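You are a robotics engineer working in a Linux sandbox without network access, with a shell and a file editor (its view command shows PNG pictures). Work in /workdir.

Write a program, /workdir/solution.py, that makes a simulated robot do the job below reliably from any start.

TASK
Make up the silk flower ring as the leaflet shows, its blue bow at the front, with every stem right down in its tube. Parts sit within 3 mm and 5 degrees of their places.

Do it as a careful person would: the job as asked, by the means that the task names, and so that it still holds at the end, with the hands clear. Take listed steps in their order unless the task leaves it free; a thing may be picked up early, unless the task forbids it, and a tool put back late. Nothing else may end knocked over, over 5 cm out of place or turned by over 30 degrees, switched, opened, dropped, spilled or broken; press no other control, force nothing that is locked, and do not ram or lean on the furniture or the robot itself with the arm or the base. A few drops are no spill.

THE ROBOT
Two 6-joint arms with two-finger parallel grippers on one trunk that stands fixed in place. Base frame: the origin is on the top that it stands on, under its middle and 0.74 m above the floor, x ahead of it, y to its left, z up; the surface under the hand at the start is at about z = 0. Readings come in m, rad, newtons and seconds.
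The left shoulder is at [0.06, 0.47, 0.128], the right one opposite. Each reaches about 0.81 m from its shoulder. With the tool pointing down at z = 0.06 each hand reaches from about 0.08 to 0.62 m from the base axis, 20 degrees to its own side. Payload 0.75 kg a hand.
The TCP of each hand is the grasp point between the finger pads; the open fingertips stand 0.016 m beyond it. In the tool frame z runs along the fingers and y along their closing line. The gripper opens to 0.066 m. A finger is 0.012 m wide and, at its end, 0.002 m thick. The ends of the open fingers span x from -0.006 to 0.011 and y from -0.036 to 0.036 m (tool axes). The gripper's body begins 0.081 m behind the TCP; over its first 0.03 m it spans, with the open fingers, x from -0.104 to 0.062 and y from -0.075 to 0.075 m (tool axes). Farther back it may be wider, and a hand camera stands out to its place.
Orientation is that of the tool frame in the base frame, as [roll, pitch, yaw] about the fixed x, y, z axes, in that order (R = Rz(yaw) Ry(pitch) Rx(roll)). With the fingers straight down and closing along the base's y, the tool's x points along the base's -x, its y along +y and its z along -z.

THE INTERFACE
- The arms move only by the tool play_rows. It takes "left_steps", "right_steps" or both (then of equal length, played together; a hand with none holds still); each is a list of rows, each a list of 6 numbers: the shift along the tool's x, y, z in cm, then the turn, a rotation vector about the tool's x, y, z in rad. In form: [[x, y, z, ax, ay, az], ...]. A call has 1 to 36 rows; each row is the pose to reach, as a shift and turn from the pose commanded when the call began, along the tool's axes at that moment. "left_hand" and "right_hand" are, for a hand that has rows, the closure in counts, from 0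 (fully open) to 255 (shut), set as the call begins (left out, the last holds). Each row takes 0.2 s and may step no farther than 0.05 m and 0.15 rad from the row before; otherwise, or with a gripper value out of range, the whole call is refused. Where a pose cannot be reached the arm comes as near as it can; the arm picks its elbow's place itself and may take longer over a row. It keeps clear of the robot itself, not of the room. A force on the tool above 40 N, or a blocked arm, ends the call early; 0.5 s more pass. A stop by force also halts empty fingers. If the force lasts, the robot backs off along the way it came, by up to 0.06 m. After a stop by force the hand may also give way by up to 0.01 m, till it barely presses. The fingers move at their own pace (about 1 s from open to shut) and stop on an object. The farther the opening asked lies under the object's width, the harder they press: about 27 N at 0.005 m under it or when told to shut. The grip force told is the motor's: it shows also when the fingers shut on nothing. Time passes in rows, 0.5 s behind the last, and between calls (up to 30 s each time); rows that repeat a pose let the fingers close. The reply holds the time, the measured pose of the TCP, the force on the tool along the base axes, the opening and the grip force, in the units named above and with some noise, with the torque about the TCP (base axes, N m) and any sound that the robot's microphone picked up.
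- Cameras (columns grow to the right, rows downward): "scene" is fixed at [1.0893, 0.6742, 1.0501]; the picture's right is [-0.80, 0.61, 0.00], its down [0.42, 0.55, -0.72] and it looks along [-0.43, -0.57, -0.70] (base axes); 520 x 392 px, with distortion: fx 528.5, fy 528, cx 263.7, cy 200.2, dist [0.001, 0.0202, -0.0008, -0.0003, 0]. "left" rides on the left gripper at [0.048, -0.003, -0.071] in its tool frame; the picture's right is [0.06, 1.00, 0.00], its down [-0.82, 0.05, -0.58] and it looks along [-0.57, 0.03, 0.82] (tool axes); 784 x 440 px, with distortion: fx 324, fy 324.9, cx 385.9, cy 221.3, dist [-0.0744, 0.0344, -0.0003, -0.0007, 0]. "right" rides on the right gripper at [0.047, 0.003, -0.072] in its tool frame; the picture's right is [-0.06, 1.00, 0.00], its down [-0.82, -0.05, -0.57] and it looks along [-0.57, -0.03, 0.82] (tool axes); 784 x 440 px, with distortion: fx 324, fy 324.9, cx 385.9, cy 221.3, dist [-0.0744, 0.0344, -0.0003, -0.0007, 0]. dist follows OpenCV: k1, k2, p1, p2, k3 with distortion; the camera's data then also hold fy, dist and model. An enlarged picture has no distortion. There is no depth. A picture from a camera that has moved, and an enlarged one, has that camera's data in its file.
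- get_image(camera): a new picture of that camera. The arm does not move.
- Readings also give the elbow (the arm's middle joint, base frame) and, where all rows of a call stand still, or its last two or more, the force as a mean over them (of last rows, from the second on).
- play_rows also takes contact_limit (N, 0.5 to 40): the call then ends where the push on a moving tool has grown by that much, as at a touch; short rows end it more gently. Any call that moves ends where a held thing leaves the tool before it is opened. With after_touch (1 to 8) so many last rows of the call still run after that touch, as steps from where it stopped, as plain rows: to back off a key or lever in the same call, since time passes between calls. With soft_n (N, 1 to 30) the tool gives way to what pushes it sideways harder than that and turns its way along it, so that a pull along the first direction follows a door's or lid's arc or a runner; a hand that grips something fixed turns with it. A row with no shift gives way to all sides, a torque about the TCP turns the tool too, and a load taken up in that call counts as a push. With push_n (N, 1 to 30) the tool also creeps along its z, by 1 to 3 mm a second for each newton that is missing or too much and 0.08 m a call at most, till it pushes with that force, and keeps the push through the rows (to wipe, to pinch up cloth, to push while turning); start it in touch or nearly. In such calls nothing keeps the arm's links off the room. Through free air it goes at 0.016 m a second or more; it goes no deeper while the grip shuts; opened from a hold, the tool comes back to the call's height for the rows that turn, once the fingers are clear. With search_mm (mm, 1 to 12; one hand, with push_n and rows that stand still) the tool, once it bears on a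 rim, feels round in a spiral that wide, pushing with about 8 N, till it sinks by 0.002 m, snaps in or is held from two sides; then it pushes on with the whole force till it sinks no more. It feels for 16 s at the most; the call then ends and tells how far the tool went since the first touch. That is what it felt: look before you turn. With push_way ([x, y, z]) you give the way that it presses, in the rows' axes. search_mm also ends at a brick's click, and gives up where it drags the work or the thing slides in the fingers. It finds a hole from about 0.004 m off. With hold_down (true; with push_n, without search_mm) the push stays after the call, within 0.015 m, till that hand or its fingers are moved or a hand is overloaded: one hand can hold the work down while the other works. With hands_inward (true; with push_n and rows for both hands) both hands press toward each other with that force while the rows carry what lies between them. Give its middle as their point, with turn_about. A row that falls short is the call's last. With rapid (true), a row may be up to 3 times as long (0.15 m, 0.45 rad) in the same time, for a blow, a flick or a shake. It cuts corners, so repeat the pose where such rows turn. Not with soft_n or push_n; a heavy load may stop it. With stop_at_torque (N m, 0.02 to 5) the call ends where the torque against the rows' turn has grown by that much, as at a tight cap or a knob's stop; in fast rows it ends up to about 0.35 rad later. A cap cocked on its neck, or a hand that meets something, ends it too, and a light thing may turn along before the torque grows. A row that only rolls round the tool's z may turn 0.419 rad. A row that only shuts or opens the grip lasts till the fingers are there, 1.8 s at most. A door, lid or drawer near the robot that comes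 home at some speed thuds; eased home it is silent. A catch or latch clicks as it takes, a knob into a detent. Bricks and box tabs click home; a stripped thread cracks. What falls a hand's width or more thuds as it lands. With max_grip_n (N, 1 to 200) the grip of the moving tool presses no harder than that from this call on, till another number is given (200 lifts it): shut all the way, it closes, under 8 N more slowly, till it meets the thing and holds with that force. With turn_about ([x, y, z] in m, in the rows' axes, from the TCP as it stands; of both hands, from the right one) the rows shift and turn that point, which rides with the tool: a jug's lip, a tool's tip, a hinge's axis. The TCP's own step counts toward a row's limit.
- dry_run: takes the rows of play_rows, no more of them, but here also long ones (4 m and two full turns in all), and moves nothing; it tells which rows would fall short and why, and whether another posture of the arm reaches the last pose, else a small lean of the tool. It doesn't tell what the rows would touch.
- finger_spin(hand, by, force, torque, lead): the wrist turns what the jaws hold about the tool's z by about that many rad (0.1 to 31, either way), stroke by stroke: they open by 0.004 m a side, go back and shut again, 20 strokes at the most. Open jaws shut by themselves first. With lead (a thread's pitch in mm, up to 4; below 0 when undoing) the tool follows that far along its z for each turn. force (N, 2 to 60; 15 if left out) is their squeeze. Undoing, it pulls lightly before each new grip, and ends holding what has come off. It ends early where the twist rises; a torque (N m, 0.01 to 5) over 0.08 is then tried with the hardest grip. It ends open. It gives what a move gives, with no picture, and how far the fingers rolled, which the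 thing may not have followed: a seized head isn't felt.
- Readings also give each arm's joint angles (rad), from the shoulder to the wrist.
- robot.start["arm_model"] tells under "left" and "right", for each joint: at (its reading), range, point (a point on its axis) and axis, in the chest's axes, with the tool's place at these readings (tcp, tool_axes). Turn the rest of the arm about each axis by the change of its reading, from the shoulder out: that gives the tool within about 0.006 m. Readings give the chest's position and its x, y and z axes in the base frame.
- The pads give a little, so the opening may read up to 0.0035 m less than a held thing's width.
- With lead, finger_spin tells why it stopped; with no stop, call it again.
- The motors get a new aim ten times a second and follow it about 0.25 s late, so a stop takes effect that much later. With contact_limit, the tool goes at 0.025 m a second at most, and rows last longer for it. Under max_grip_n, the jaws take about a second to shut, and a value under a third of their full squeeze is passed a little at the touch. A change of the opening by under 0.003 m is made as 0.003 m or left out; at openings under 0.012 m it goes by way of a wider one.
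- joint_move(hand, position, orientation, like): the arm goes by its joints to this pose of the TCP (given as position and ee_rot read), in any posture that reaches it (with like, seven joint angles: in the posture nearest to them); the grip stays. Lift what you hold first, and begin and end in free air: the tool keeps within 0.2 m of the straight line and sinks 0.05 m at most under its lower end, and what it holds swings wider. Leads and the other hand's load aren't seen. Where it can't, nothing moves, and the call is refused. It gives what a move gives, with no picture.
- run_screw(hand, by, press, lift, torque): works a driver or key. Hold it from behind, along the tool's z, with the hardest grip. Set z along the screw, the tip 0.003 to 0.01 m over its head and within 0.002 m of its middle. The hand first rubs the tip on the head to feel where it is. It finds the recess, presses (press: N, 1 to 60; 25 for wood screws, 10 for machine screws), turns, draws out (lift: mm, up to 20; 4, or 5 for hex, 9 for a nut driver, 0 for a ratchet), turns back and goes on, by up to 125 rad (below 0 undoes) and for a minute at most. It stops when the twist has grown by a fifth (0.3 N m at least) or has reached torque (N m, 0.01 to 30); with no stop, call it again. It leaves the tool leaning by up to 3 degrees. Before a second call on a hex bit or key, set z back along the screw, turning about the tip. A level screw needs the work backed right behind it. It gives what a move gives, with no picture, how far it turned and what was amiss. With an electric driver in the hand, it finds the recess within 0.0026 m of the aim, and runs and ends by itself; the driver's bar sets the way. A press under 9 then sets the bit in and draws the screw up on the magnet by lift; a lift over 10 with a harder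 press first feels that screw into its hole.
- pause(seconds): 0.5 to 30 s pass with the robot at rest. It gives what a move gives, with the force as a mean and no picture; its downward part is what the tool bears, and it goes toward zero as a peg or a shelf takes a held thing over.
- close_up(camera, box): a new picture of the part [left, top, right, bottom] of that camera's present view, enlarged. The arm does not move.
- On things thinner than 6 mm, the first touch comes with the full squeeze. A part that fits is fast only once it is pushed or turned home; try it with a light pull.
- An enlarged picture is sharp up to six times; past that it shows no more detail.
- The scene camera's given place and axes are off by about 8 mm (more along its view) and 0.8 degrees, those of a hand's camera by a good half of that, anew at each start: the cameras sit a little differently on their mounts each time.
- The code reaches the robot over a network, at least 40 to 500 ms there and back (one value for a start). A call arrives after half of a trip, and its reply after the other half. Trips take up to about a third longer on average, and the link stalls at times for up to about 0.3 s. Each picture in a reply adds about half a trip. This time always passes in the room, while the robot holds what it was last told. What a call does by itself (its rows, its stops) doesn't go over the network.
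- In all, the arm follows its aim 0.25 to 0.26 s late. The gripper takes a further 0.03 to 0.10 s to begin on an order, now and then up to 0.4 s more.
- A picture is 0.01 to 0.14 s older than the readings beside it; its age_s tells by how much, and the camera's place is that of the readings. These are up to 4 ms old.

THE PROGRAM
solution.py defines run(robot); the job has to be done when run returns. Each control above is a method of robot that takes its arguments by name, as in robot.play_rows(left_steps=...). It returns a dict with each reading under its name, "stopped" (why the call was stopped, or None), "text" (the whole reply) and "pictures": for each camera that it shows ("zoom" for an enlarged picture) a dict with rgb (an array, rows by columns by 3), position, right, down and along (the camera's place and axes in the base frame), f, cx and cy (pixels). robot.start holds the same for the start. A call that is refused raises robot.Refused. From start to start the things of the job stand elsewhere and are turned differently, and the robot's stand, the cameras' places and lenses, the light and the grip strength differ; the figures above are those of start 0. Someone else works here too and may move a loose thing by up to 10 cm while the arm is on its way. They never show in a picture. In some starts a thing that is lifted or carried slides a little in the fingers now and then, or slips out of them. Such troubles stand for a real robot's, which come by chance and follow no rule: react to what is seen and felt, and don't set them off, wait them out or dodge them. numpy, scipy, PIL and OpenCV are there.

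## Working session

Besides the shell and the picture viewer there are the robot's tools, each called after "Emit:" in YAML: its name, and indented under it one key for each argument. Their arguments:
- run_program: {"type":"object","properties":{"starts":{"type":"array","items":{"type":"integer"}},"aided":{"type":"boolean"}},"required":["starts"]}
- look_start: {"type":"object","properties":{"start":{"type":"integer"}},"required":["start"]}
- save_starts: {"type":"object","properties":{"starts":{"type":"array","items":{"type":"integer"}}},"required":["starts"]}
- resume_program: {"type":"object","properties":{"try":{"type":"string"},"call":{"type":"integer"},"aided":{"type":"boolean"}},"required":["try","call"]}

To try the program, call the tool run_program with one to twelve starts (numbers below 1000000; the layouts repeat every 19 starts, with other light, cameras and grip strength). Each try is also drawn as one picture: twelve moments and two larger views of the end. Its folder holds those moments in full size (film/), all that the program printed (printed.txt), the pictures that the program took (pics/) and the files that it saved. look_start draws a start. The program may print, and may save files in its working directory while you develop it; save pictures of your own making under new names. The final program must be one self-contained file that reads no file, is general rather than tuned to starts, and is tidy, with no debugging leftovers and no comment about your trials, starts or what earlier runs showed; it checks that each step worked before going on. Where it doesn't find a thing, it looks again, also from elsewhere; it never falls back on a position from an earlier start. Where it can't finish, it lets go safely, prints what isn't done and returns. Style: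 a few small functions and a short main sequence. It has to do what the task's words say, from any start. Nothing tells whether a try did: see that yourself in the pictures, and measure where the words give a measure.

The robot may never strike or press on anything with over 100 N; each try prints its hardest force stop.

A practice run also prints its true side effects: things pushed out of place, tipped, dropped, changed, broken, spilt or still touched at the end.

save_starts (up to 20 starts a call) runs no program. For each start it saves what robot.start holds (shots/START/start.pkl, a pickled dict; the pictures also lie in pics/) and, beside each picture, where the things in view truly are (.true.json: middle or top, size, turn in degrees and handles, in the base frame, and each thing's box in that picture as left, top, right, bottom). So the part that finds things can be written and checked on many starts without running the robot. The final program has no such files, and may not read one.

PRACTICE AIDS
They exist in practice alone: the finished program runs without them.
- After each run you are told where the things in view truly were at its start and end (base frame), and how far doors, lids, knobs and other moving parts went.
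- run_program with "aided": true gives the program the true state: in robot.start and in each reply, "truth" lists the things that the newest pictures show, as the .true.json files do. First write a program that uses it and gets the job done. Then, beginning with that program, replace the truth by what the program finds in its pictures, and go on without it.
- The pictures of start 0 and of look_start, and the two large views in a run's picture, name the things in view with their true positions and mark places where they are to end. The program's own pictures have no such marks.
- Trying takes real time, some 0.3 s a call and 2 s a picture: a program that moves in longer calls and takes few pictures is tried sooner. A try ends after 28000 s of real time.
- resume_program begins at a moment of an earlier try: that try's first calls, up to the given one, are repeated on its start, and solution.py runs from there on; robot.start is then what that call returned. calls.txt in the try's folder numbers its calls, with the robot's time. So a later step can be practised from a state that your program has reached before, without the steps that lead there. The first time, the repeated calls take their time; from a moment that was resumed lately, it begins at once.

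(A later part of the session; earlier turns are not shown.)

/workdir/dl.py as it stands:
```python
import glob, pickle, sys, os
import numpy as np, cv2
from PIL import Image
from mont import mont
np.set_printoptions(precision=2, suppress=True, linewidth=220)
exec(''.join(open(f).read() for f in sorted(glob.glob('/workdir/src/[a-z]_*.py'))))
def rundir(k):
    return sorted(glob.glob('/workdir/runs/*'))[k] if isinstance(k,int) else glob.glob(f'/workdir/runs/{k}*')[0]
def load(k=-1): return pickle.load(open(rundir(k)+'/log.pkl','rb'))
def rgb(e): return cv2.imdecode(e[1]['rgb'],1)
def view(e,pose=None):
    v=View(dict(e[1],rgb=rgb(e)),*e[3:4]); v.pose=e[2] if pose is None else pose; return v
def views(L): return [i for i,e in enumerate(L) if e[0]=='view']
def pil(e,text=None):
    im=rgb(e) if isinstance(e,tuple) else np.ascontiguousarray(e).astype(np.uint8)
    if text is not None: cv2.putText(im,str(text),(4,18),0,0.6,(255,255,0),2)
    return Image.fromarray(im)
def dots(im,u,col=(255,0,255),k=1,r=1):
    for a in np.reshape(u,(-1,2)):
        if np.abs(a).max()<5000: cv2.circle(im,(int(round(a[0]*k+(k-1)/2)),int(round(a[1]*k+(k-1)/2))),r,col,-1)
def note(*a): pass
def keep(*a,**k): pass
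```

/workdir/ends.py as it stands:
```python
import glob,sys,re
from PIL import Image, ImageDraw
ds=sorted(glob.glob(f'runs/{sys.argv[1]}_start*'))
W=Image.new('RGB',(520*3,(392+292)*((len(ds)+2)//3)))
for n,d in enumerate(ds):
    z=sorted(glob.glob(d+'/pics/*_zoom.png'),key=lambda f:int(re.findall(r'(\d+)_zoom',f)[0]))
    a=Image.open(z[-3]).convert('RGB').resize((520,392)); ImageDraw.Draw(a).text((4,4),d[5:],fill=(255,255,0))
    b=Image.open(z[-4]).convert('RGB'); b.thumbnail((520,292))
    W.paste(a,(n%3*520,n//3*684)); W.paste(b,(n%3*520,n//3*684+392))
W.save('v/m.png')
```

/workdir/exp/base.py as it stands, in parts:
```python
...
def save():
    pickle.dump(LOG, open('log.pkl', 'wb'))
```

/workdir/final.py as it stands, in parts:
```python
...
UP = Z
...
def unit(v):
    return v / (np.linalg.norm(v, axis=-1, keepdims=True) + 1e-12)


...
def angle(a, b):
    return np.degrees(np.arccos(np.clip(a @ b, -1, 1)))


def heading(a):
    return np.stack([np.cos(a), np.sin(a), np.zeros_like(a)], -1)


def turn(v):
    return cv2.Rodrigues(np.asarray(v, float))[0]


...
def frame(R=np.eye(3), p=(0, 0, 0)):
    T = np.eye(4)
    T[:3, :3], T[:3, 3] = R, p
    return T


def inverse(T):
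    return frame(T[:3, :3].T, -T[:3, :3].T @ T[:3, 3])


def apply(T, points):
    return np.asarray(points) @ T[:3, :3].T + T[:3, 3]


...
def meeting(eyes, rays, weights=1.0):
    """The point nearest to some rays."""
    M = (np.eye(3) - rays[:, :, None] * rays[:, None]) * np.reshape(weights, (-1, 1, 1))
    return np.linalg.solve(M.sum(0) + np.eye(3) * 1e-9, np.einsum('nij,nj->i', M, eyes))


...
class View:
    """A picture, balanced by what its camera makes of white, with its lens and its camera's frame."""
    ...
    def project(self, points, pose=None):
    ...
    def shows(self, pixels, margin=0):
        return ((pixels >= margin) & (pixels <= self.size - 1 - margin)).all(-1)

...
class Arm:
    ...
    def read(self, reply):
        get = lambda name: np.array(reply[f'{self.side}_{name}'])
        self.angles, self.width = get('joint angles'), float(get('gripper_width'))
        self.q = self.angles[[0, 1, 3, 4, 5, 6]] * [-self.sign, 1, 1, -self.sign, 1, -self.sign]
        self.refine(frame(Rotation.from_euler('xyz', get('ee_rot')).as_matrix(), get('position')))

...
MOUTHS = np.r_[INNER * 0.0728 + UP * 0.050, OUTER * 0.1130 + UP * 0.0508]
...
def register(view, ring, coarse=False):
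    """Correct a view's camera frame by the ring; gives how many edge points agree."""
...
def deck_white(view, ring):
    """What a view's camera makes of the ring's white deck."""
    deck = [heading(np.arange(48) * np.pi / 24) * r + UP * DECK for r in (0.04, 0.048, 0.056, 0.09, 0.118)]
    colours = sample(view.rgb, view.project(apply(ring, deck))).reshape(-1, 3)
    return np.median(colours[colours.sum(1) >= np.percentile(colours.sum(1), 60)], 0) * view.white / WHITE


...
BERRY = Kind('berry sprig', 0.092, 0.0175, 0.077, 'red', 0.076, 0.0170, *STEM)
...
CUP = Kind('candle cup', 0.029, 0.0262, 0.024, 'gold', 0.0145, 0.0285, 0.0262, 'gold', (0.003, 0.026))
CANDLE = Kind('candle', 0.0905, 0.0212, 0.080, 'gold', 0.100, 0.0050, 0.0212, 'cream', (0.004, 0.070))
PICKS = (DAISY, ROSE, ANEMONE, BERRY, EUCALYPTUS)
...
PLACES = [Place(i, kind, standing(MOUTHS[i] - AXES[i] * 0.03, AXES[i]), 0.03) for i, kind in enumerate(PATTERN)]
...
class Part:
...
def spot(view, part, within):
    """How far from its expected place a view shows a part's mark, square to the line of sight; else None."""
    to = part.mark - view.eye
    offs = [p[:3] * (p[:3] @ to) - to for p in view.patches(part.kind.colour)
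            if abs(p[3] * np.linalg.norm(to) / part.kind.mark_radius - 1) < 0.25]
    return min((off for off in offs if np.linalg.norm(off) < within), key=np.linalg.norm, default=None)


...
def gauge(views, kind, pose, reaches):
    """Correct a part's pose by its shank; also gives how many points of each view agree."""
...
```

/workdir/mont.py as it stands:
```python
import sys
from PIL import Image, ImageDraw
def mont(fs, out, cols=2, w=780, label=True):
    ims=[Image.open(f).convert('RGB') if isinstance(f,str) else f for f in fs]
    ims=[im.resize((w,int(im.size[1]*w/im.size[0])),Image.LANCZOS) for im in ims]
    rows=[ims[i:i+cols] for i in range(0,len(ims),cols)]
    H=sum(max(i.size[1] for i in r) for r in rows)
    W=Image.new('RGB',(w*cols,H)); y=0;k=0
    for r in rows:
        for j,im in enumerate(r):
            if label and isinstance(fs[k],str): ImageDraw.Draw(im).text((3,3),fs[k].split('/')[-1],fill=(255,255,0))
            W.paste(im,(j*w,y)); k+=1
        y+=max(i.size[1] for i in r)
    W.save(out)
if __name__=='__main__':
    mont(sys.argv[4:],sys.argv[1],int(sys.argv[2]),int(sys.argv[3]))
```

View /workdir/v/m.png

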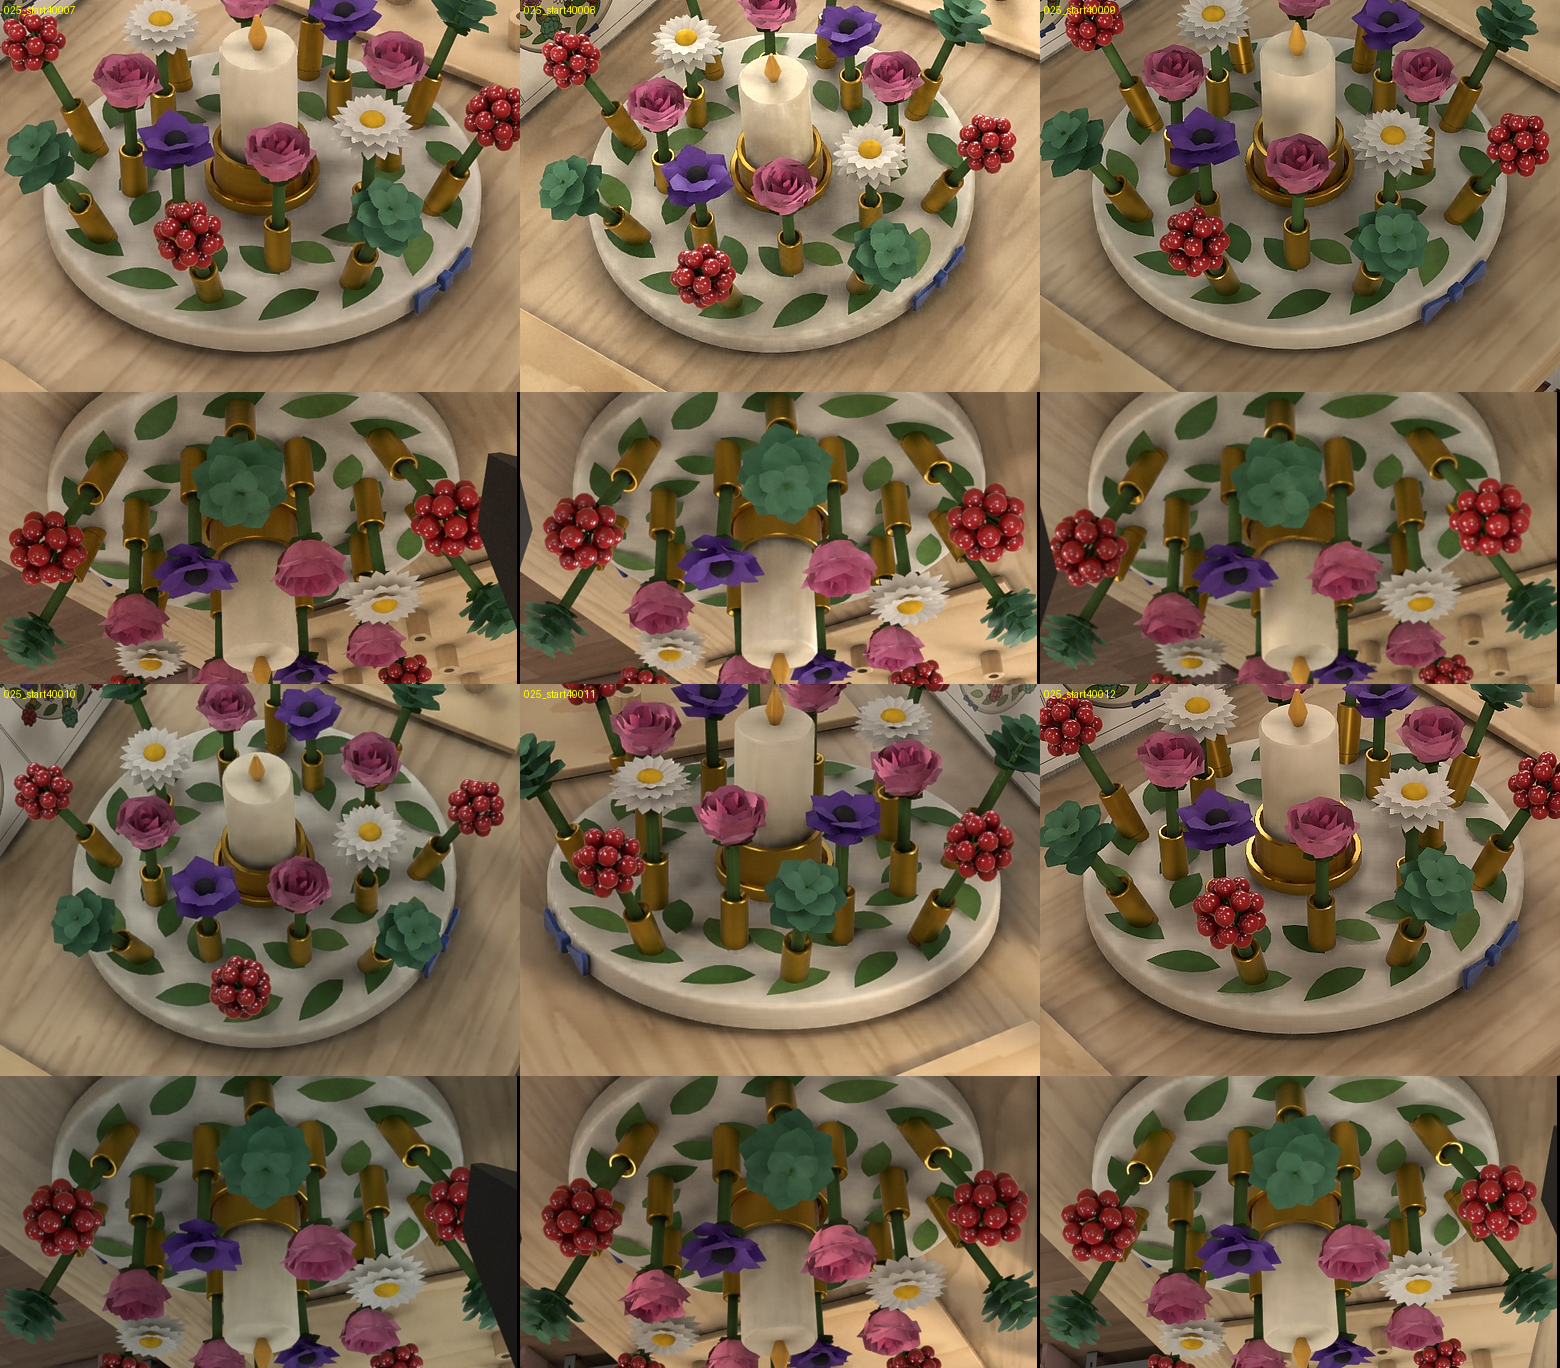

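Emit:
run_program:
  starts: [40013,40014,40015,40016,40017,40018]

```text
start 40013: the program ran to its end; ended at 1014 s after 553 calls; force stops 0; side effects: none; picture: runs/026_start40013/film.png
truly, at the start (base frame, m): flower ring base middle [0.467, -0.037, 0.027], turned 96.0 degrees; silk daisy pick middle [0.463, -0.352, 0.05], turned 91.0 degrees; silk rose pick middle [0.544, 0.165, 0.054], turned 90.0 degrees; silk anemone pick middle [0.449, 0.319, 0.052], turned 90.0 degrees; silk rose pick middle [0.461, -0.429, 0.054], turned 91.0 degrees; silk daisy pick middle [0.372, -0.275, 0.05], turned 91.0 degrees; silk rose pick middle [0.45, 0.244, 0.054], turned 90.0 degrees; silk anemone pick middle [0.551, -0.347, 0.052], turned 91.0 degrees; silk rose pick middle [0.373, -0.354, 0.054], turned 91.0 degrees; eucalyptus sprig middle [0.45, 0.163, 0.054], turned 90.0 degrees; berry sprig middle [0.555, -0.426, 0.055], turned 91.0 degrees; eucalyptus sprig middle [0.371, -0.43, 0.054], turned 91.0 degrees; berry sprig middle [0.543, 0.321, 0.055], turned 90.0 degrees; eucalyptus sprig middle [0.359, 0.319, 0.054], turned 90.0 degrees; berry sprig middle [0.462, -0.274, 0.055], turned 91.0 degrees; eucalyptus sprig middle [0.539, 0.242, 0.054], turned 90.0 degrees
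truly, at the end (base frame, m): flower ring base middle [0.467, -0.037, 0.027], turned 96.0 degrees; silk daisy pick middle [0.536, -0.03, 0.061], turned 134.0 degrees; silk rose pick middle [0.511, 0.019, 0.065], turned 93.0 degrees; silk anemone pick middle [0.458, 0.037, 0.063], turned 126.0 degrees; silk rose pick middle [0.521, -0.083, 0.065], turned 125.0 degrees; silk daisy pick middle [0.393, -0.045, 0.061], turned 158.0 degrees; silk rose pick middle [0.408, 0.008, 0.065], turned 83.0 degrees; silk anemone pick middle [0.472, -0.11, 0.063], turned 88.0 degrees; silk rose pick middle [0.419, -0.094, 0.065], turned 133.0 degrees; eucalyptus sprig middle [0.43, -0.152, 0.064], turned -22.0 degrees; berry sprig middle [0.522, -0.143, 0.065], turned 108.0 degrees; eucalyptus sprig middle [0.58, -0.071, 0.064], turned 171.0 degrees; berry sprig middle [0.571, 0.02, 0.065], turned 120.0 degrees; eucalyptus sprig middle [0.349, -0.003, 0.064], turned 36.0 degrees; berry sprig middle [0.358, -0.095, 0.065], turned 117.0 degrees; eucalyptus sprig middle [0.499, 0.078, 0.064], turned 86.0 degrees
The flower ring is made up.

start 40014: the program ran to its end; ended at 936 s after 544 calls; force stops 0; side effects: none; picture: runs/026_start40014/film.png
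truly, at the start (base frame, m): flower ring base middle [0.487, -0.066, 0.027], turned 92.0 degrees; silk daisy pick middle [0.482, -0.346, 0.05], turned 86.0 degrees; silk rose pick middle [0.565, 0.156, 0.054], turned 90.0 degrees; silk anemone pick middle [0.471, 0.31, 0.052], turned 90.0 degrees; silk rose pick middle [0.473, -0.423, 0.054], turned 86.0 degrees; silk daisy pick middle [0.397, -0.262, 0.05], turned 86.0 degrees; silk rose pick middle [0.472, 0.236, 0.054], turned 90.0 degrees; silk anemone pick middle [0.57, -0.348, 0.052], turned 86.0 degrees; silk rose pick middle [0.392, -0.341, 0.054], turned 86.0 degrees; eucalyptus sprig middle [0.471, 0.154, 0.054], turned 90.0 degrees; berry sprig middle [0.568, -0.428, 0.055], turned 86.0 degrees; eucalyptus sprig middle [0.384, -0.417, 0.054], turned 86.0 degrees; berry sprig middle [0.565, 0.312, 0.055], turned 90.0 degrees; eucalyptus sprig middle [0.381, 0.311, 0.054], turned 90.0 degrees; berry sprig middle [0.487, -0.269, 0.055], turned 86.0 degrees; eucalyptus sprig middle [0.561, 0.232, 0.054], turned 90.0 degrees
truly, at the end (base frame, m): flower ring base middle [0.487, -0.066, 0.027], turned 92.0 degrees; silk daisy pick middle [0.412, -0.068, 0.061], turned 164.0 degrees; silk rose pick middle [0.432, -0.016, 0.065], turned 83.0 degrees; silk anemone pick middle [0.484, 0.007, 0.063], turned 107.0 degrees; silk rose pick middle [0.539, -0.116, 0.065], turned 116.0 degrees; silk daisy pick middle [0.558, -0.063, 0.061], turned 84.0 degrees; silk rose pick middle [0.536, -0.014, 0.065], turned 110.0 degrees; silk anemone pick middle [0.488, -0.139, 0.063], turned 96.0 degrees; silk rose pick middle [0.435, -0.118, 0.065], turned 92.0 degrees; eucalyptus sprig middle [0.442, -0.178, 0.064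], turned -21.0 degrees; berry sprig middle [0.534, -0.176, 0.065], turned 100.0 degrees; eucalyptus sprig middle [0.597, -0.109, 0.064], turned 79.0 degrees; berry sprig middle [0.595, -0.017, 0.065], turned 129.0 degrees; eucalyptus sprig middle [0.372, -0.024, 0.064], turned 31.0 degrees; berry sprig middle [0.374, -0.116, 0.065], turned 136.0 degrees; eucalyptus sprig middle [0.527, 0.046, 0.064], turned 87.0 degrees
The flower ring is made up.

start 40015: the program ran to its end; ended at 1034 s after 576 calls; force stops 0; side effects: none; picture: runs/026_start40015/film.png
truly, at the start (base frame, m): flower ring base middle [0.467, -0.048, 0.027], turned 100.0 degrees; silk daisy pick middle [0.485, -0.356, 0.05], turned 87.0 degrees; silk rose pick middle [0.516, 0.162, 0.054], turned 81.0 degrees; silk anemone pick middle [0.448, 0.329, 0.052], turned 81.0 degrees; silk rose pick middle [0.478, -0.433, 0.054], turned 87.0 degrees; silk daisy pick middle [0.399, -0.273, 0.05], turned 87.0 degrees; silk rose pick middle [0.437, 0.255, 0.054], turned 81.0 degrees; silk anemone pick middle [0.573, -0.357, 0.052], turned 87.0 degrees; silk rose pick middle [0.395, -0.351, 0.054], turned 87.0 degrees; eucalyptus sprig middle [0.423, 0.175, 0.054], turned 81.0 degrees; berry sprig middle [0.572, -0.436, 0.055], turned 87.0 degrees; eucalyptus sprig middle [0.388, -0.428, 0.054], turned 87.0 degrees; berry sprig middle [0.541, 0.316, 0.055], turned 81.0 degrees; eucalyptus sprig middle [0.359, 0.344, 0.054], turned 81.0 degrees; berry sprig middle [0.489, -0.278, 0.055], turned 87.0 degrees; eucalyptus sprig middle [0.524, 0.238, 0.054], turned 81.0 degrees
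truly, at the end (base frame, m): flower ring base middle [0.467, -0.048, 0.027], turned 100.0 degrees; silk daisy pick middle [0.393, -0.061, 0.061], turned 168.0 degrees; silk rose pick middle [0.405, -0.006, 0.065], turned 76.0 degrees; silk anemone pick middle [0.453, 0.023, 0.063], turned 113.0 degrees; silk rose pick middle [0.525, -0.089, 0.065], turned 132.0 degrees; silk daisy pick middle [0.537, -0.037, 0.061], turned 70.0 degrees; silk rose pick middle [0.508, 0.011, 0.065], turned 80.0 degrees; silk anemone pick middle [0.478, -0.12, 0.063], turned 99.0 degrees; silk rose pick middle [0.423, -0.108, 0.065], turned 114.0 degrees; eucalyptus sprig middle [0.491, 0.069, 0.064], turned 89.0 degrees; berry sprig middle [0.529, -0.151, 0.065], turned 102.0 degrees; eucalyptus sprig middle [0.582, -0.075, 0.064], turned 145.0 degrees; berry sprig middle [0.567, 0.016, 0.065], turned 101.0 degrees; eucalyptus sprig middle [0.348, -0.022, 0.064], turned 31.0 degrees; berry sprig middle [0.363, -0.113, 0.065], turned 99.0 degrees; eucalyptus sprig middle [0.438, -0.166, 0.064], turned -24.0 degrees
The flower ring is made up.

start 40016: the program ran to its end; ended at 1016 s after 571 calls; force stops 0; side effects: none; picture: runs/026_start40016/film.png
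truly, at the start (base frame, m): flower ring base middle [0.441, -0.057, 0.027], turned 90.0 degrees; silk daisy pick middle [0.464, -0.337, 0.05], turned 87.0 degrees; silk rose pick middle [0.56, 0.16, 0.054], turned 97.0 degrees; silk anemone pick middle [0.447, 0.3, 0.052], turned 97.0 degrees; silk rose pick middle [0.457, -0.414, 0.054], turned 87.0 degrees; silk daisy pick middle [0.378, -0.255, 0.05], turned 87.0 degrees; silk rose pick middle [0.457, 0.226, 0.054], turned 97.0 degrees; silk anemone pick middle [0.552, -0.338, 0.052], turned 87.0 degrees; silk rose pick middle [0.374, -0.333, 0.054], turned 87.0 degrees; eucalyptus sprig middle [0.467, 0.145, 0.054], turned 97.0 degrees; berry sprig middle [0.551, -0.417, 0.055], turned 87.0 degrees; eucalyptus sprig middle [0.367, -0.409, 0.054], turned 87.0 degrees; berry sprig middle [0.54, 0.314, 0.055], turned 97.0 degrees; eucalyptus sprig middle [0.357, 0.289, 0.054], turned 97.0 degrees; berry sprig middle [0.468, -0.259, 0.055], turned 87.0 degrees; eucalyptus sprig middle [0.546, 0.235, 0.054], turned 97.0 degrees
truly, at the end (base frame, m): flower ring base middle [0.441, -0.057, 0.027], turned 90.0 degrees; silk daisy pick middle [0.366, -0.057, 0.061], turned 152.0 degrees; silk rose pick middle [0.49, -0.006, 0.065], turned 96.0 degrees; silk anemone pick middle [0.439, 0.017, 0.063], turned 114.0 degrees; silk rose pick middle [0.491, -0.107, 0.065], turned 118.0 degrees; silk daisy pick middle [0.51, -0.056, 0.061], turned 79.0 degrees; silk rose pick middle [0.387, -0.005, 0.065], turned 87.0 degrees; silk anemone pick middle [0.439, -0.131, 0.063], turned 83.0 degrees; silk rose pick middle [0.387, -0.107, 0.065], turned 95.0 degrees; eucalyptus sprig middle [0.484, 0.054, 0.064], turned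 104.0 degrees; berry sprig middle [0.327, -0.103, 0.065], turned -170.0 degrees; eucalyptus sprig middle [0.549, -0.103, 0.064], turned 115.0 degrees; berry sprig middle [0.55, -0.01, 0.065], turned 56.0 degrees; eucalyptus sprig middle [0.327, -0.011, 0.064], turned 25.0 degrees; berry sprig middle [0.485, -0.169, 0.065], turned 76.0 degrees; eucalyptus sprig middle [0.392, -0.168, 0.064], turned -33.0 degrees
The flower ring is made up.

start 40017: the program ran to its end; ended at 957 s after 513 calls; force stops 0; side effects: none; picture: runs/026_start40017/film.png
truly, at the start (base frame, m): flower ring base middle [0.454, -0.055, 0.027], turned 88.0 degrees; silk daisy pick middle [0.47, -0.329, 0.05], turned 90.0 degrees; silk rose pick middle [0.556, 0.183, 0.054], turned 96.0 degrees; silk anemone pick middle [0.446, 0.325, 0.052], turned 96.0 degrees; silk rose pick middle [0.467, -0.406, 0.054], turned 90.0 degrees; silk daisy pick middle [0.379, -0.251, 0.05], turned 90.0 degrees; silk rose pick middle [0.455, 0.251, 0.054], turned 96.0 degrees; silk anemone pick middle [0.558, -0.325, 0.052], turned 90.0 degrees; silk rose pick middle [0.38, -0.329, 0.054], turned 90.0 degrees; eucalyptus sprig middle [0.463, 0.17, 0.054], turned 96.0 degrees; berry sprig middle [0.561, -0.404, 0.055], turned 90.0 degrees; eucalyptus sprig middle [0.377, -0.406, 0.054], turned 90.0 degrees; berry sprig middle [0.539, 0.338, 0.055], turned 96.0 degrees; eucalyptus sprig middle [0.356, 0.316, 0.054], turned 96.0 degrees; berry sprig middle [0.469, -0.251, 0.055], turned 90.0 degrees; eucalyptus sprig middle [0.544, 0.258, 0.054], turned 96.0 degrees
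truly, at the end (base frame, m): flower ring base middle [0.454, -0.055, 0.027], turned 88.0 degrees; silk daisy pick middle [0.379, -0.054, 0.061], turned 154.0 degrees; silk rose pick middle [0.506, -0.004, 0.065], turned 95.0 degrees; silk anemone pick middle [0.455, 0.018, 0.063], turned 114.0 degrees; silk rose pick middle [0.503, -0.108, 0.065], turned 121.0 degrees; silk daisy pick middle [0.524, -0.058, 0.061], turned 84.0 degrees; silk rose pick middle [0.402, -0.003, 0.065], turned 82.0 degrees; silk anemone pick middle [0.451, -0.128, 0.063], turned 86.0 degrees; silk rose pick middle [0.399, -0.104, 0.065], turned 129.0 degrees; eucalyptus sprig middle [0.342, -0.006, 0.064], turned 50.0 degrees; berry sprig middle [0.339, -0.098, 0.065], turned 160.0 degrees; eucalyptus sprig middle [0.561, -0.104, 0.064], turned 119.0 degrees; berry sprig middle [0.565, -0.012, 0.065], turned 126.0 degrees; eucalyptus sprig middle [0.402, -0.165, 0.064], turned -25.0 degrees; berry sprig middle [0.494, -0.168, 0.065], turned 80.0 degrees; eucalyptus sprig middle [0.501, 0.055, 0.064], turned 95.0 degrees
The flower ring is made up.

start 40018: the program ran to its end; ended at 891 s after 538 calls; force stops 0; side effects: none; picture: runs/026_start40018/film.png
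truly, at the start (base frame, m): flower ring base middle [0.494, -0.038, 0.027], turned 89.0 degrees; silk daisy pick middle [0.473, -0.36, 0.05], turned 90.0 degrees; silk rose pick middle [0.571, 0.152, 0.054], turned 90.0 degrees; silk anemone pick middle [0.477, 0.306, 0.052], turned 90.0 degrees; silk rose pick middle [0.47, -0.437, 0.054], turned 90.0 degrees; silk daisy pick middle [0.383, -0.282, 0.05], turned 90.0 degrees; silk rose pick middle [0.478, 0.232, 0.054], turned 90.0 degrees; silk anemone pick middle [0.562, -0.357, 0.052], turned 90.0 degrees; silk rose pick middle [0.383, -0.36, 0.054], turned 90.0 degrees; eucalyptus sprig middle [0.477, 0.15, 0.054], turned 90.0 degrees; berry sprig middle [0.564, -0.436, 0.055], turned 90.0 degrees; eucalyptus sprig middle [0.38, -0.437, 0.054], turned 90.0 degrees; berry sprig middle [0.571, 0.308, 0.055], turned 90.0 degrees; eucalyptus sprig middle [0.386, 0.307, 0.054], turned 90.0 degrees; berry sprig middle [0.473, -0.282, 0.055], turned 90.0 degrees; eucalyptus sprig middle [0.566, 0.229, 0.054], turned 90.0 degrees
truly, at the end (base frame, m): flower ring base middle [0.494, -0.038, 0.027], turned 89.0 degrees; silk daisy pick middle [0.418, -0.037, 0.061], turned 155.0 degrees; silk rose pick middle [0.545, 0.012, 0.065], turned 108.0 degrees; silk anemone pick middle [0.494, 0.036, 0.063], turned 110.0 degrees; silk rose pick middle [0.541, -0.089, 0.065], turned 122.0 degrees; silk daisy pick middle [0.566, -0.039, 0.061], turned 128.0 degrees; silk rose pick middle [0.441, 0.016, 0.065], turned 84.0 degrees; silk anemone pick middle [0.491, -0.111, 0.063], turned 87.0 degrees; silk rose pick middle [0.44, -0.087, 0.065], turned 99.0 degrees; eucalyptus sprig middle [0.54, 0.072, 0.064], turned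 103.0 degrees; berry sprig middle [0.536, -0.15, 0.065], turned 99.0 degrees; eucalyptus sprig middle [0.602, -0.086, 0.064], turned 67.0 degrees; berry sprig middle [0.604, 0.006, 0.065], turned 129.0 degrees; eucalyptus sprig middle [0.382, 0.011, 0.064], turned 46.0 degrees; berry sprig middle [0.379, -0.082, 0.065], turned 122.0 degrees; eucalyptus sprig middle [0.443, -0.148, 0.064], turned -4.0 degrees
The flower ring is made up.
```

```bash
cd /workdir && python3 ends.py 026 && cat > meas.py <<'E'
from dl import *
import json,re
B={40007:(.479,-.04,84),40008:(.456,-.059,89),40009:(.479,-.056,86),40010:(.469,-.041,89),40011:(.449,-.062,97),40012:(.481,-.052,100),
40013:(.467,-.037,96),40014:(.487,-.066,92),40015:(.467,-.048,100),40016:(.441,-.057,90),40017:(.454,-.055,88),40018:(.494,-.038,89)}
for s,(x,y,a) in B.items():
    d=glob.glob(f'runs/02[56]_start{s}')[0]; a=np.radians(a-90); ring=frame(turn(UP*a),np.array([x,y,0])-heading(a)*0.0025)
    fs=sorted(glob.glob(d+'/pics/*.png'),key=lambda f:int(re.findall(r'pics/(\d+)_',f)[0]))[-15:]
    vs=[]
    for f in fs:
        j=json.load(open(f[:-4]+'.json')); v=View(dict(j,rgb=np.array(Image.open(f).convert('RGB'))))
        if not v.shows(v.project(apply(ring,MOUTHS))).mean()>0.8: continue
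        if register(v,ring,True)>90:
            v2=View(dict(j,rgb=np.array(Image.open(f).convert('RGB'))),deck_white(v,ring)); v2.pose=v.pose; vs.append(v2)
    out=[]
    for i in (16,17,11,12):
        P=PLACES[i]; seat=ring@P.seat; k=P.kind if P.kind is not CANDLE else P.kind._replace(span=(0.03,0.08))
        if P.kind in PICKS: continue
        pose,ag=gauge(vs,P.kind,seat,(0.006,0.004)); mid=apply(inverse(seat)@pose,Z*P.kind.length/2)-Z*P.kind.length/2
        out.append(f'{P.kind.name} off {np.round(mid*1000,1)} tilt {angle(pose[:3,2],seat[:3,2]):.1f} agree {sorted(ag)[-3:]}')
    for i in (11,17):
        P=Part(PLACES[i].kind,ring@PLACES[i].seat); offs=[(v,spot(v,P,0.008)) for v in vs]; offs=[(v,o) for v,o in offs if o is not None]
        if len(offs)>1:
            m=meeting(np.array([v.eye for v,o in offs]),np.array([unit(P.mark+o-v.eye) for v,o in offs])); out.append(f'{P.kind.name} top along axis {(m-P.mark)@P.pose[:3,2]*1000:.1f} ({len(offs)})')
    print(s,len(vs),' | '.join(out),flush=True)
E
python3 meas.py
```

```text
40007 11 candle cup off [-0.1 -0.3 -3.5] tilt 0.5 agree [6, 6, 6] | candle off [-0.7 -0.7  0. ] tilt 1.1 agree [13, 15, 16] | eucalyptus sprig top along axis 5.0 (4) | candle top along axis 1.5 (8)
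40008 9 candle cup off [-0.5  0.2 -4.5] tilt 0.5 agree [7, 8, 10] | candle off [ 1.1 -1.2  0. ] tilt 0.7 agree [15, 17, 21] | eucalyptus sprig top along axis 1.4 (3) | candle top along axis 0.5 (8)
40009 9 candle cup off [-0.2 -0.5 -3.4] tilt 1.0 agree [6, 7, 7] | candle off [ 0.3 -0.2  0. ] tilt 1.1 agree [13, 16, 16] | eucalyptus sprig top along axis 7.9 (3) | candle top along axis 1.0 (7)
40010 9 candle cup off [ 0.3 -0.7 -4.6] tilt 0.6 agree [7, 8, 9] | candle off [ 0.2 -0.1  0. ] tilt 0.7 agree [15, 16, 20] | eucalyptus sprig top along axis 0.4 (2) | candle top along axis 1.8 (8)
40011 10 candle cup off [ 0.5 -0.7 -2.8] tilt 3.4 agree [5, 5, 6] | candle off [ 0.9 -0.3  0. ] tilt 0.6 agree [10, 16, 17] | eucalyptus sprig top along axis 1.5 (3) | candle top along axis 1.2 (7)
40012 10 candle cup off [-0.2  0.9 -2.7] tilt 3.9 agree [5, 7, 8] | candle off [ 0.8 -1.3  0. ] tilt 1.0 agree [11, 15, 19] | eucalyptus sprig top along axis 5.7 (3) | candle top along axis 1.3 (8)
40013 10 candle cup off [-0.   1.  -3.3] tilt 1.2 agree [7, 7, 10] | candle off [-0.3  0.2  0. ] tilt 0.3 agree [13, 16, 17] | eucalyptus sprig top along axis 8.7 (3) | candle top along axis 2.2 (8)
40014 10 candle cup off [-0.  -0.6 -3.5] tilt 1.7 agree [4, 6, 8] | candle off [ 0.6 -1.   0. ] tilt 0.8 agree [14, 15, 16] | eucalyptus sprig top along axis 8.5 (3) | candle top along axis 1.6 (8)
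40015 11 candle cup off [-0.2  0.3 -2. ] tilt 2.9 agree [5, 5, 8] | candle off [ 0.8 -1.9  0. ] tilt 0.2 agree [15, 17, 18] | eucalyptus sprig top along axis 0.5 (3) | candle top along axis 2.4 (8)
40016 10 candle cup off [-0.5 -1.  -4.6] tilt 2.2 agree [7, 9, 10] | candle off [ 0.7 -0.5  0. ] tilt 0.8 agree [13, 14, 16] | eucalyptus sprig top along axis 5.4 (4) | candle top along axis 1.6 (8)
40017 9 candle cup off [-0.2  0.6 -3.9] tilt 2.3 agree [5, 8, 10] | candle off [-0.2 -0.1  0. ] tilt 1.5 agree [16, 16, 18] | eucalyptus sprig top along axis 4.8 (4) | candle top along axis 1.8 (7)
40018 9 candle cup off [-0.2 -0.1 -3.5] tilt 1.5 agree [4, 4, 7] | candle off [ 0.9 -0.1  0. ] tilt 0.4 agree [14, 17, 17] | eucalyptus sprig top along axis 7.4 (3) | candle top along axis 0.7 (8)
```

View /workdir/v/m.png

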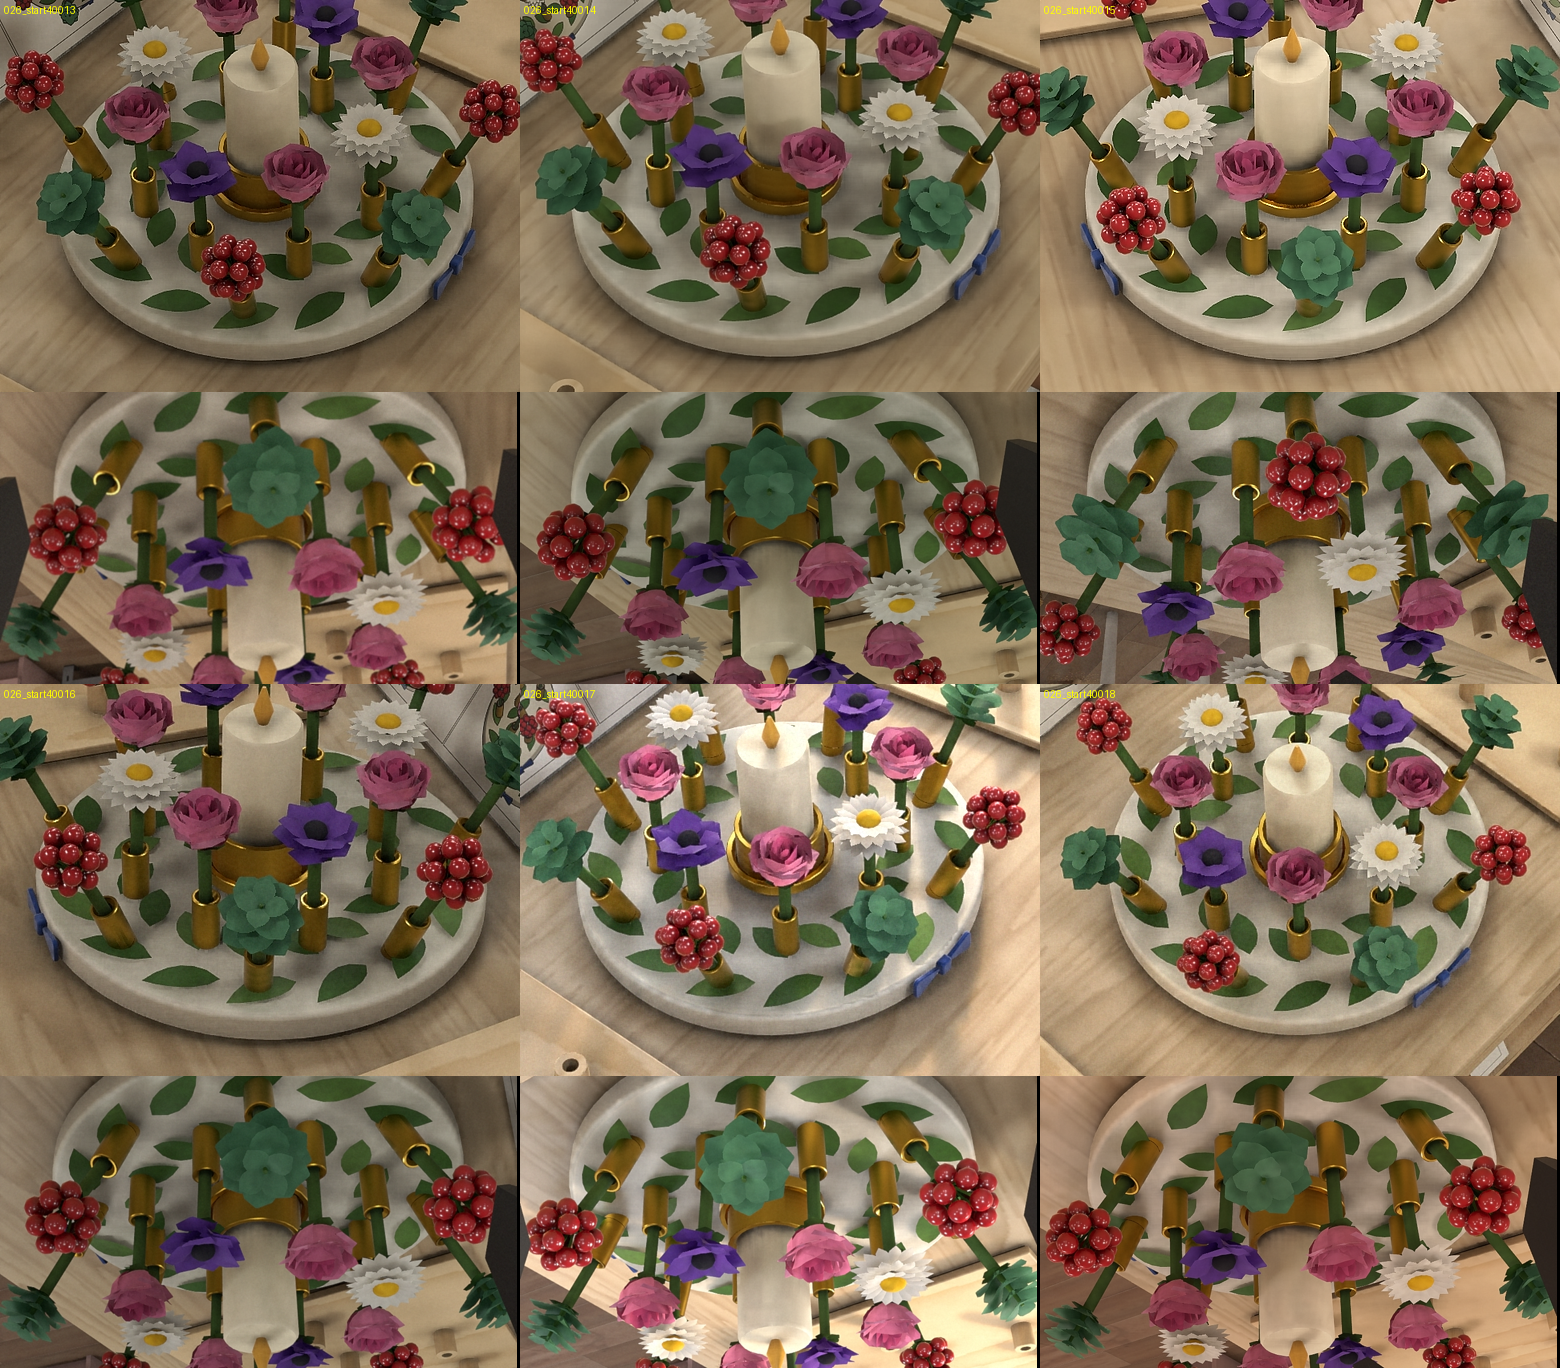

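```bash
cd /workdir && cat > meas2.py <<'E'
from dl import *
import json,re
exec(open('meas.py').read().split('for s,')[0])
def get(fs,ring,coarse=True):
    vs=[]
    for f in fs:
        j=json.load(open(f[:-4]+'.json')); a=np.array(Image.open(f).convert('RGB')); v=View(dict(j,rgb=a))
        if v.shows(v.project(apply(ring,MOUTHS))).mean()>0.8 and register(v,ring,True)>90:
            v2=View(dict(j,rgb=a),deck_white(v,ring)); v2.pose=v.pose; v2.f=f; vs.append(v2)
    return vs
for s,(x,y,a) in B.items():
    d=glob.glob(f'runs/02[56]_start{s}')[0]; a=np.radians(a-90); ring=frame(turn(UP*a),np.array([x,y,0])-heading(a)*0.0025)
    fs=sorted(glob.glob(d+'/pics/*.png'),key=lambda f:int(re.findall(r'pics/(\d+)_',f)[0]))
    vs=get(fs[-15:],ring); out=[]
    for i in (10,14):
        P=Part(BERRY,ring@PLACES[i].seat); offs=[(v,spot(v,P,0.008)) for v in vs]; offs=[(v,o) for v,o in offs if o is not None]
        m=meeting(np.array([v.eye for v,o in offs]),np.array([unit(P.mark+o-v.eye) for v,o in offs])); e=(m-P.mark)@P.pose[:3,:3]*1000
        out.append(f'berry{i} head along {e[2]:.1f} across {np.hypot(*e[:2]):.1f} ({len(offs)})')
    k=65 if s==40009 else 45
    vs=get([f for f in fs[k:k+14] if 'zoom' in f],ring); seat=ring@PLACES[16].seat
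    pose,ag=gauge(vs,CUP,seat,(0.006,0.004))
    out.append(f'cup {np.round((apply(inverse(seat)@pose,Z*0.0145)-Z*0.0145)*1000,1)} tilt {angle(pose[:3,2],seat[:3,2]):.1f} {sorted(ag)[-3:]}')
    print(s,' | '.join(out),flush=True)
E
python3 meas2.py; cmp final.py solution.py && cmp solution.py runs/026_start40018/solution.py && cmp solution.py runs/025_start40007/solution.py && echo same
```

```text
40007 berry10 head along 1.1 across 2.9 (9) | berry14 head along 2.3 across 3.5 (10) | cup [-0.5  0.   0.8] tilt 2.5 [15, 19, 24]
40008 berry10 head along 2.9 across 4.7 (7) | berry14 head along 2.0 across 3.2 (8) | cup [ 0.2 -0.7  1.8] tilt 1.5 [21, 22, 22]
40009 berry10 head along 1.6 across 3.1 (8) | berry14 head along 3.6 across 3.7 (8) | cup [-0.2 -0.5  1.3] tilt 2.3 [19, 19, 23]
40010 berry10 head along 2.5 across 3.4 (7) | berry14 head along 2.1 across 4.0 (7) | cup [0.1 1.4 0.6] tilt 3.7 [17, 18, 18]
40011 berry10 head along 3.0 across 4.1 (9) | berry14 head along 1.6 across 4.2 (7) | cup [ 0.8 -0.2  1.1] tilt 3.1 [21, 22, 23]
40012 berry10 head along 0.9 across 3.5 (8) | berry14 head along 2.3 across 3.6 (8) | cup [ 0.4 -0.2  0.7] tilt 2.1 [17, 18, 18]
40013 berry10 head along 2.7 across 2.8 (7) | berry14 head along 1.3 across 3.7 (8) | cup [0.8 0.4 1.5] tilt 0.3 [19, 19, 23]
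40014 berry10 head along 3.2 across 3.2 (8) | berry14 head along 2.0 across 3.1 (10) | cup [0.2 0.2 1.3] tilt 1.4 [17, 18, 20]
40015 berry10 head along 1.9 across 3.0 (8) | berry14 head along 2.5 across 4.1 (6) | cup [-0.7  2.6 -2.8] tilt 1.3 [5, 7]
40016 berry10 head along 1.9 across 3.4 (9) | berry14 head along 1.2 across 2.4 (9) | cup [ 0.4 -0.5  0.8] tilt 1.4 [15, 15, 16]
40017 berry10 head along 2.7 across 4.1 (8) | berry14 head along 2.9 across 3.2 (8) | cup [ 0.5 -0.9  0.3] tilt 2.2 [17, 17, 17]
40018 berry10 head along 1.5 across 3.0 (8) | berry14 head along 2.6 across 3.5 (8) | cup [ 0.5 -0.3  1.1] tilt 0.9 [19, 21, 22]
same
```

View /workdir/runs/025_start40009/film.png

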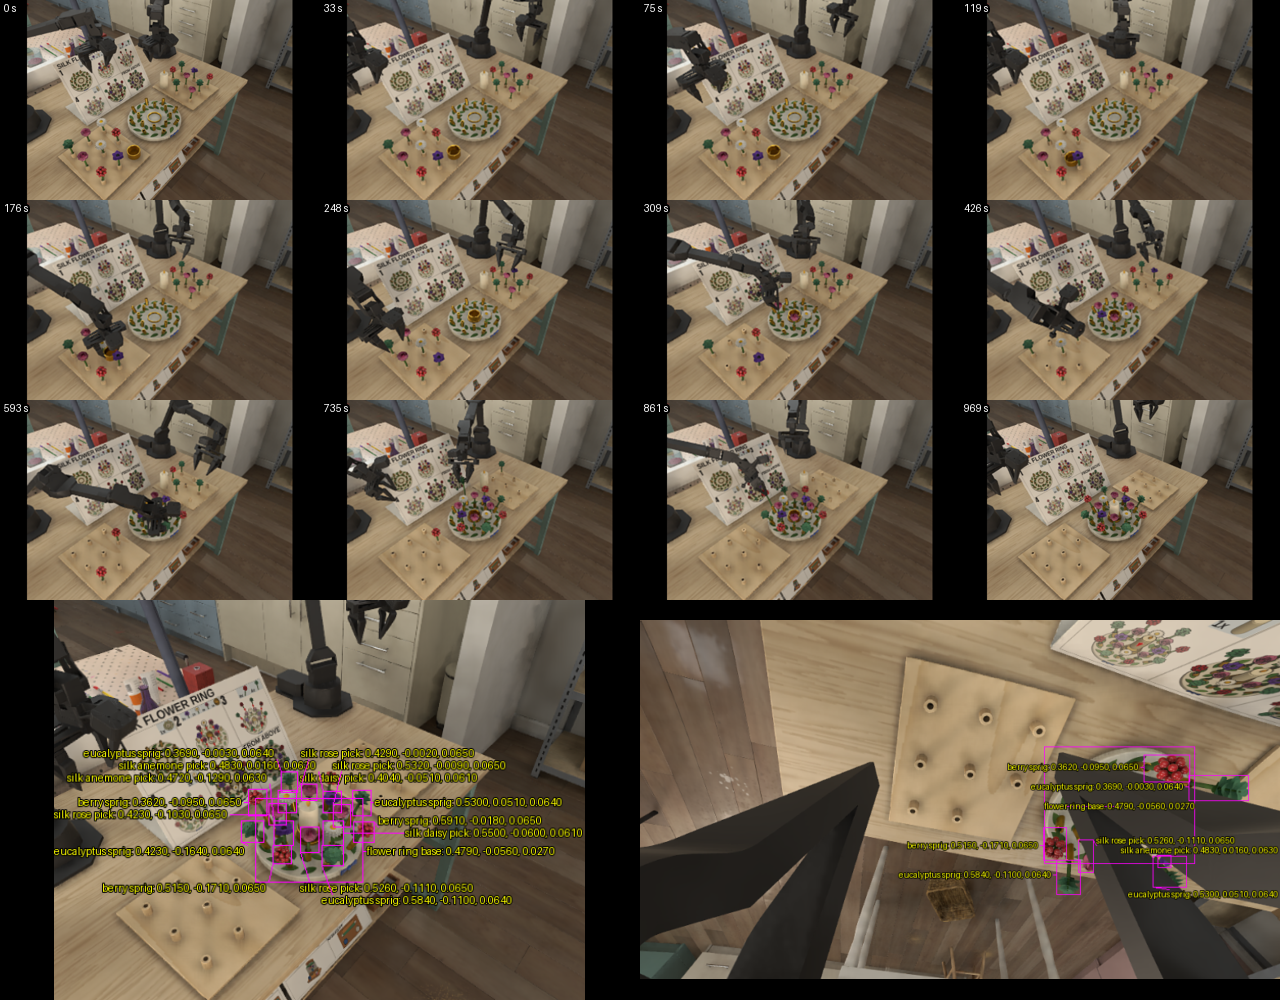

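```bash
cd /workdir && grep -rl 'truly' runs/025_start40009 | head; sed -n 36,62p runs/025_start40009/calls.txt; ls runs/025_start40009/pics/*.png | sort -t/ -k4 -n | sed -n 22,36p; echo; sed -n 40,58p runs/025_start40008/calls.txt
```

```text
runs/025_start40009/solution.py
36 63.3 s play_rows
37 63.4 s get_image
38 67.0 s play_rows
39 67.1 s get_image
40 70.2 s play_rows
41 70.3 s get_image
42 74.9 s play_rows
43 75.0 s get_image
44 80.2 s play_rows
45 80.3 s get_image
46 87.7 s play_rows
47 94.7 s play_rows
48 94.8 s get_image
49 97.2 s play_rows
50 103.2 s play_rows
51 105.4 s play_rows
52 107.6 s play_rows
53 111.5 s play_rows
54 115.5 s play_rows
55 115.6 s close_up
56 115.8 s close_up
57 115.9 s close_up
58 119.2 s play_rows
59 119.2 s get_image
60 123.0 s play_rows
61 123.0 s get_image
62 125.9 s play_rows
runs/025_start40009/pics/045_right.png
runs/025_start40009/pics/048_right.png
runs/025_start40009/pics/050_right.png
runs/025_start40009/pics/053_right.png
runs/025_start40009/pics/056_right.png
runs/025_start40009/pics/061_right.png
runs/025_start40009/pics/070_zoom.png
runs/025_start40009/pics/071_zoom.png
runs/025_start40009/pics/072_zoom.png
runs/025_start40009/pics/075_left.png
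runs/025_start40009/pics/077_left.png
runs/025_start40009/pics/080_left.png
runs/025_start40009/pics/082_left.png
runs/025_start40009/pics/085_left.png
runs/025_start40009/pics/087_right.png

40 69.6 s play_rows
41 69.7 s get_image
42 74.3 s play_rows
43 74.4 s get_image
44 79.8 s play_rows
45 79.9 s get_image
46 87.3 s play_rows
47 91.5 s play_rows
48 91.5 s get_image
49 94.1 s play_rows
50 96.9 s play_rows
51 98.9 s play_rows
52 99.0 s close_up
53 104.5 s play_rows
54 104.5 s get_image
55 104.7 s close_up
56 107.6 s play_rows
57 107.7 s get_image
58 107.9 s close_up
```

```bash
cd /workdir && python3 - <<'E'
from PIL import Image, ImageDraw
d='runs/025_start40009/pics/'
W=Image.new('RGB',(784*2,440*2))
for n,f in enumerate(['056_right','061_right','072_zoom','087_right']):
    a=Image.open(d+f+'.png').convert('RGB'); a.thumbnail((784,440)); ImageDraw.Draw(a).text((4,4),f,fill=(255,255,0)); W.paste(a,(n%2*784,n//2*440))
W.save('v/m.png')
E
```

```text
(no output)
```

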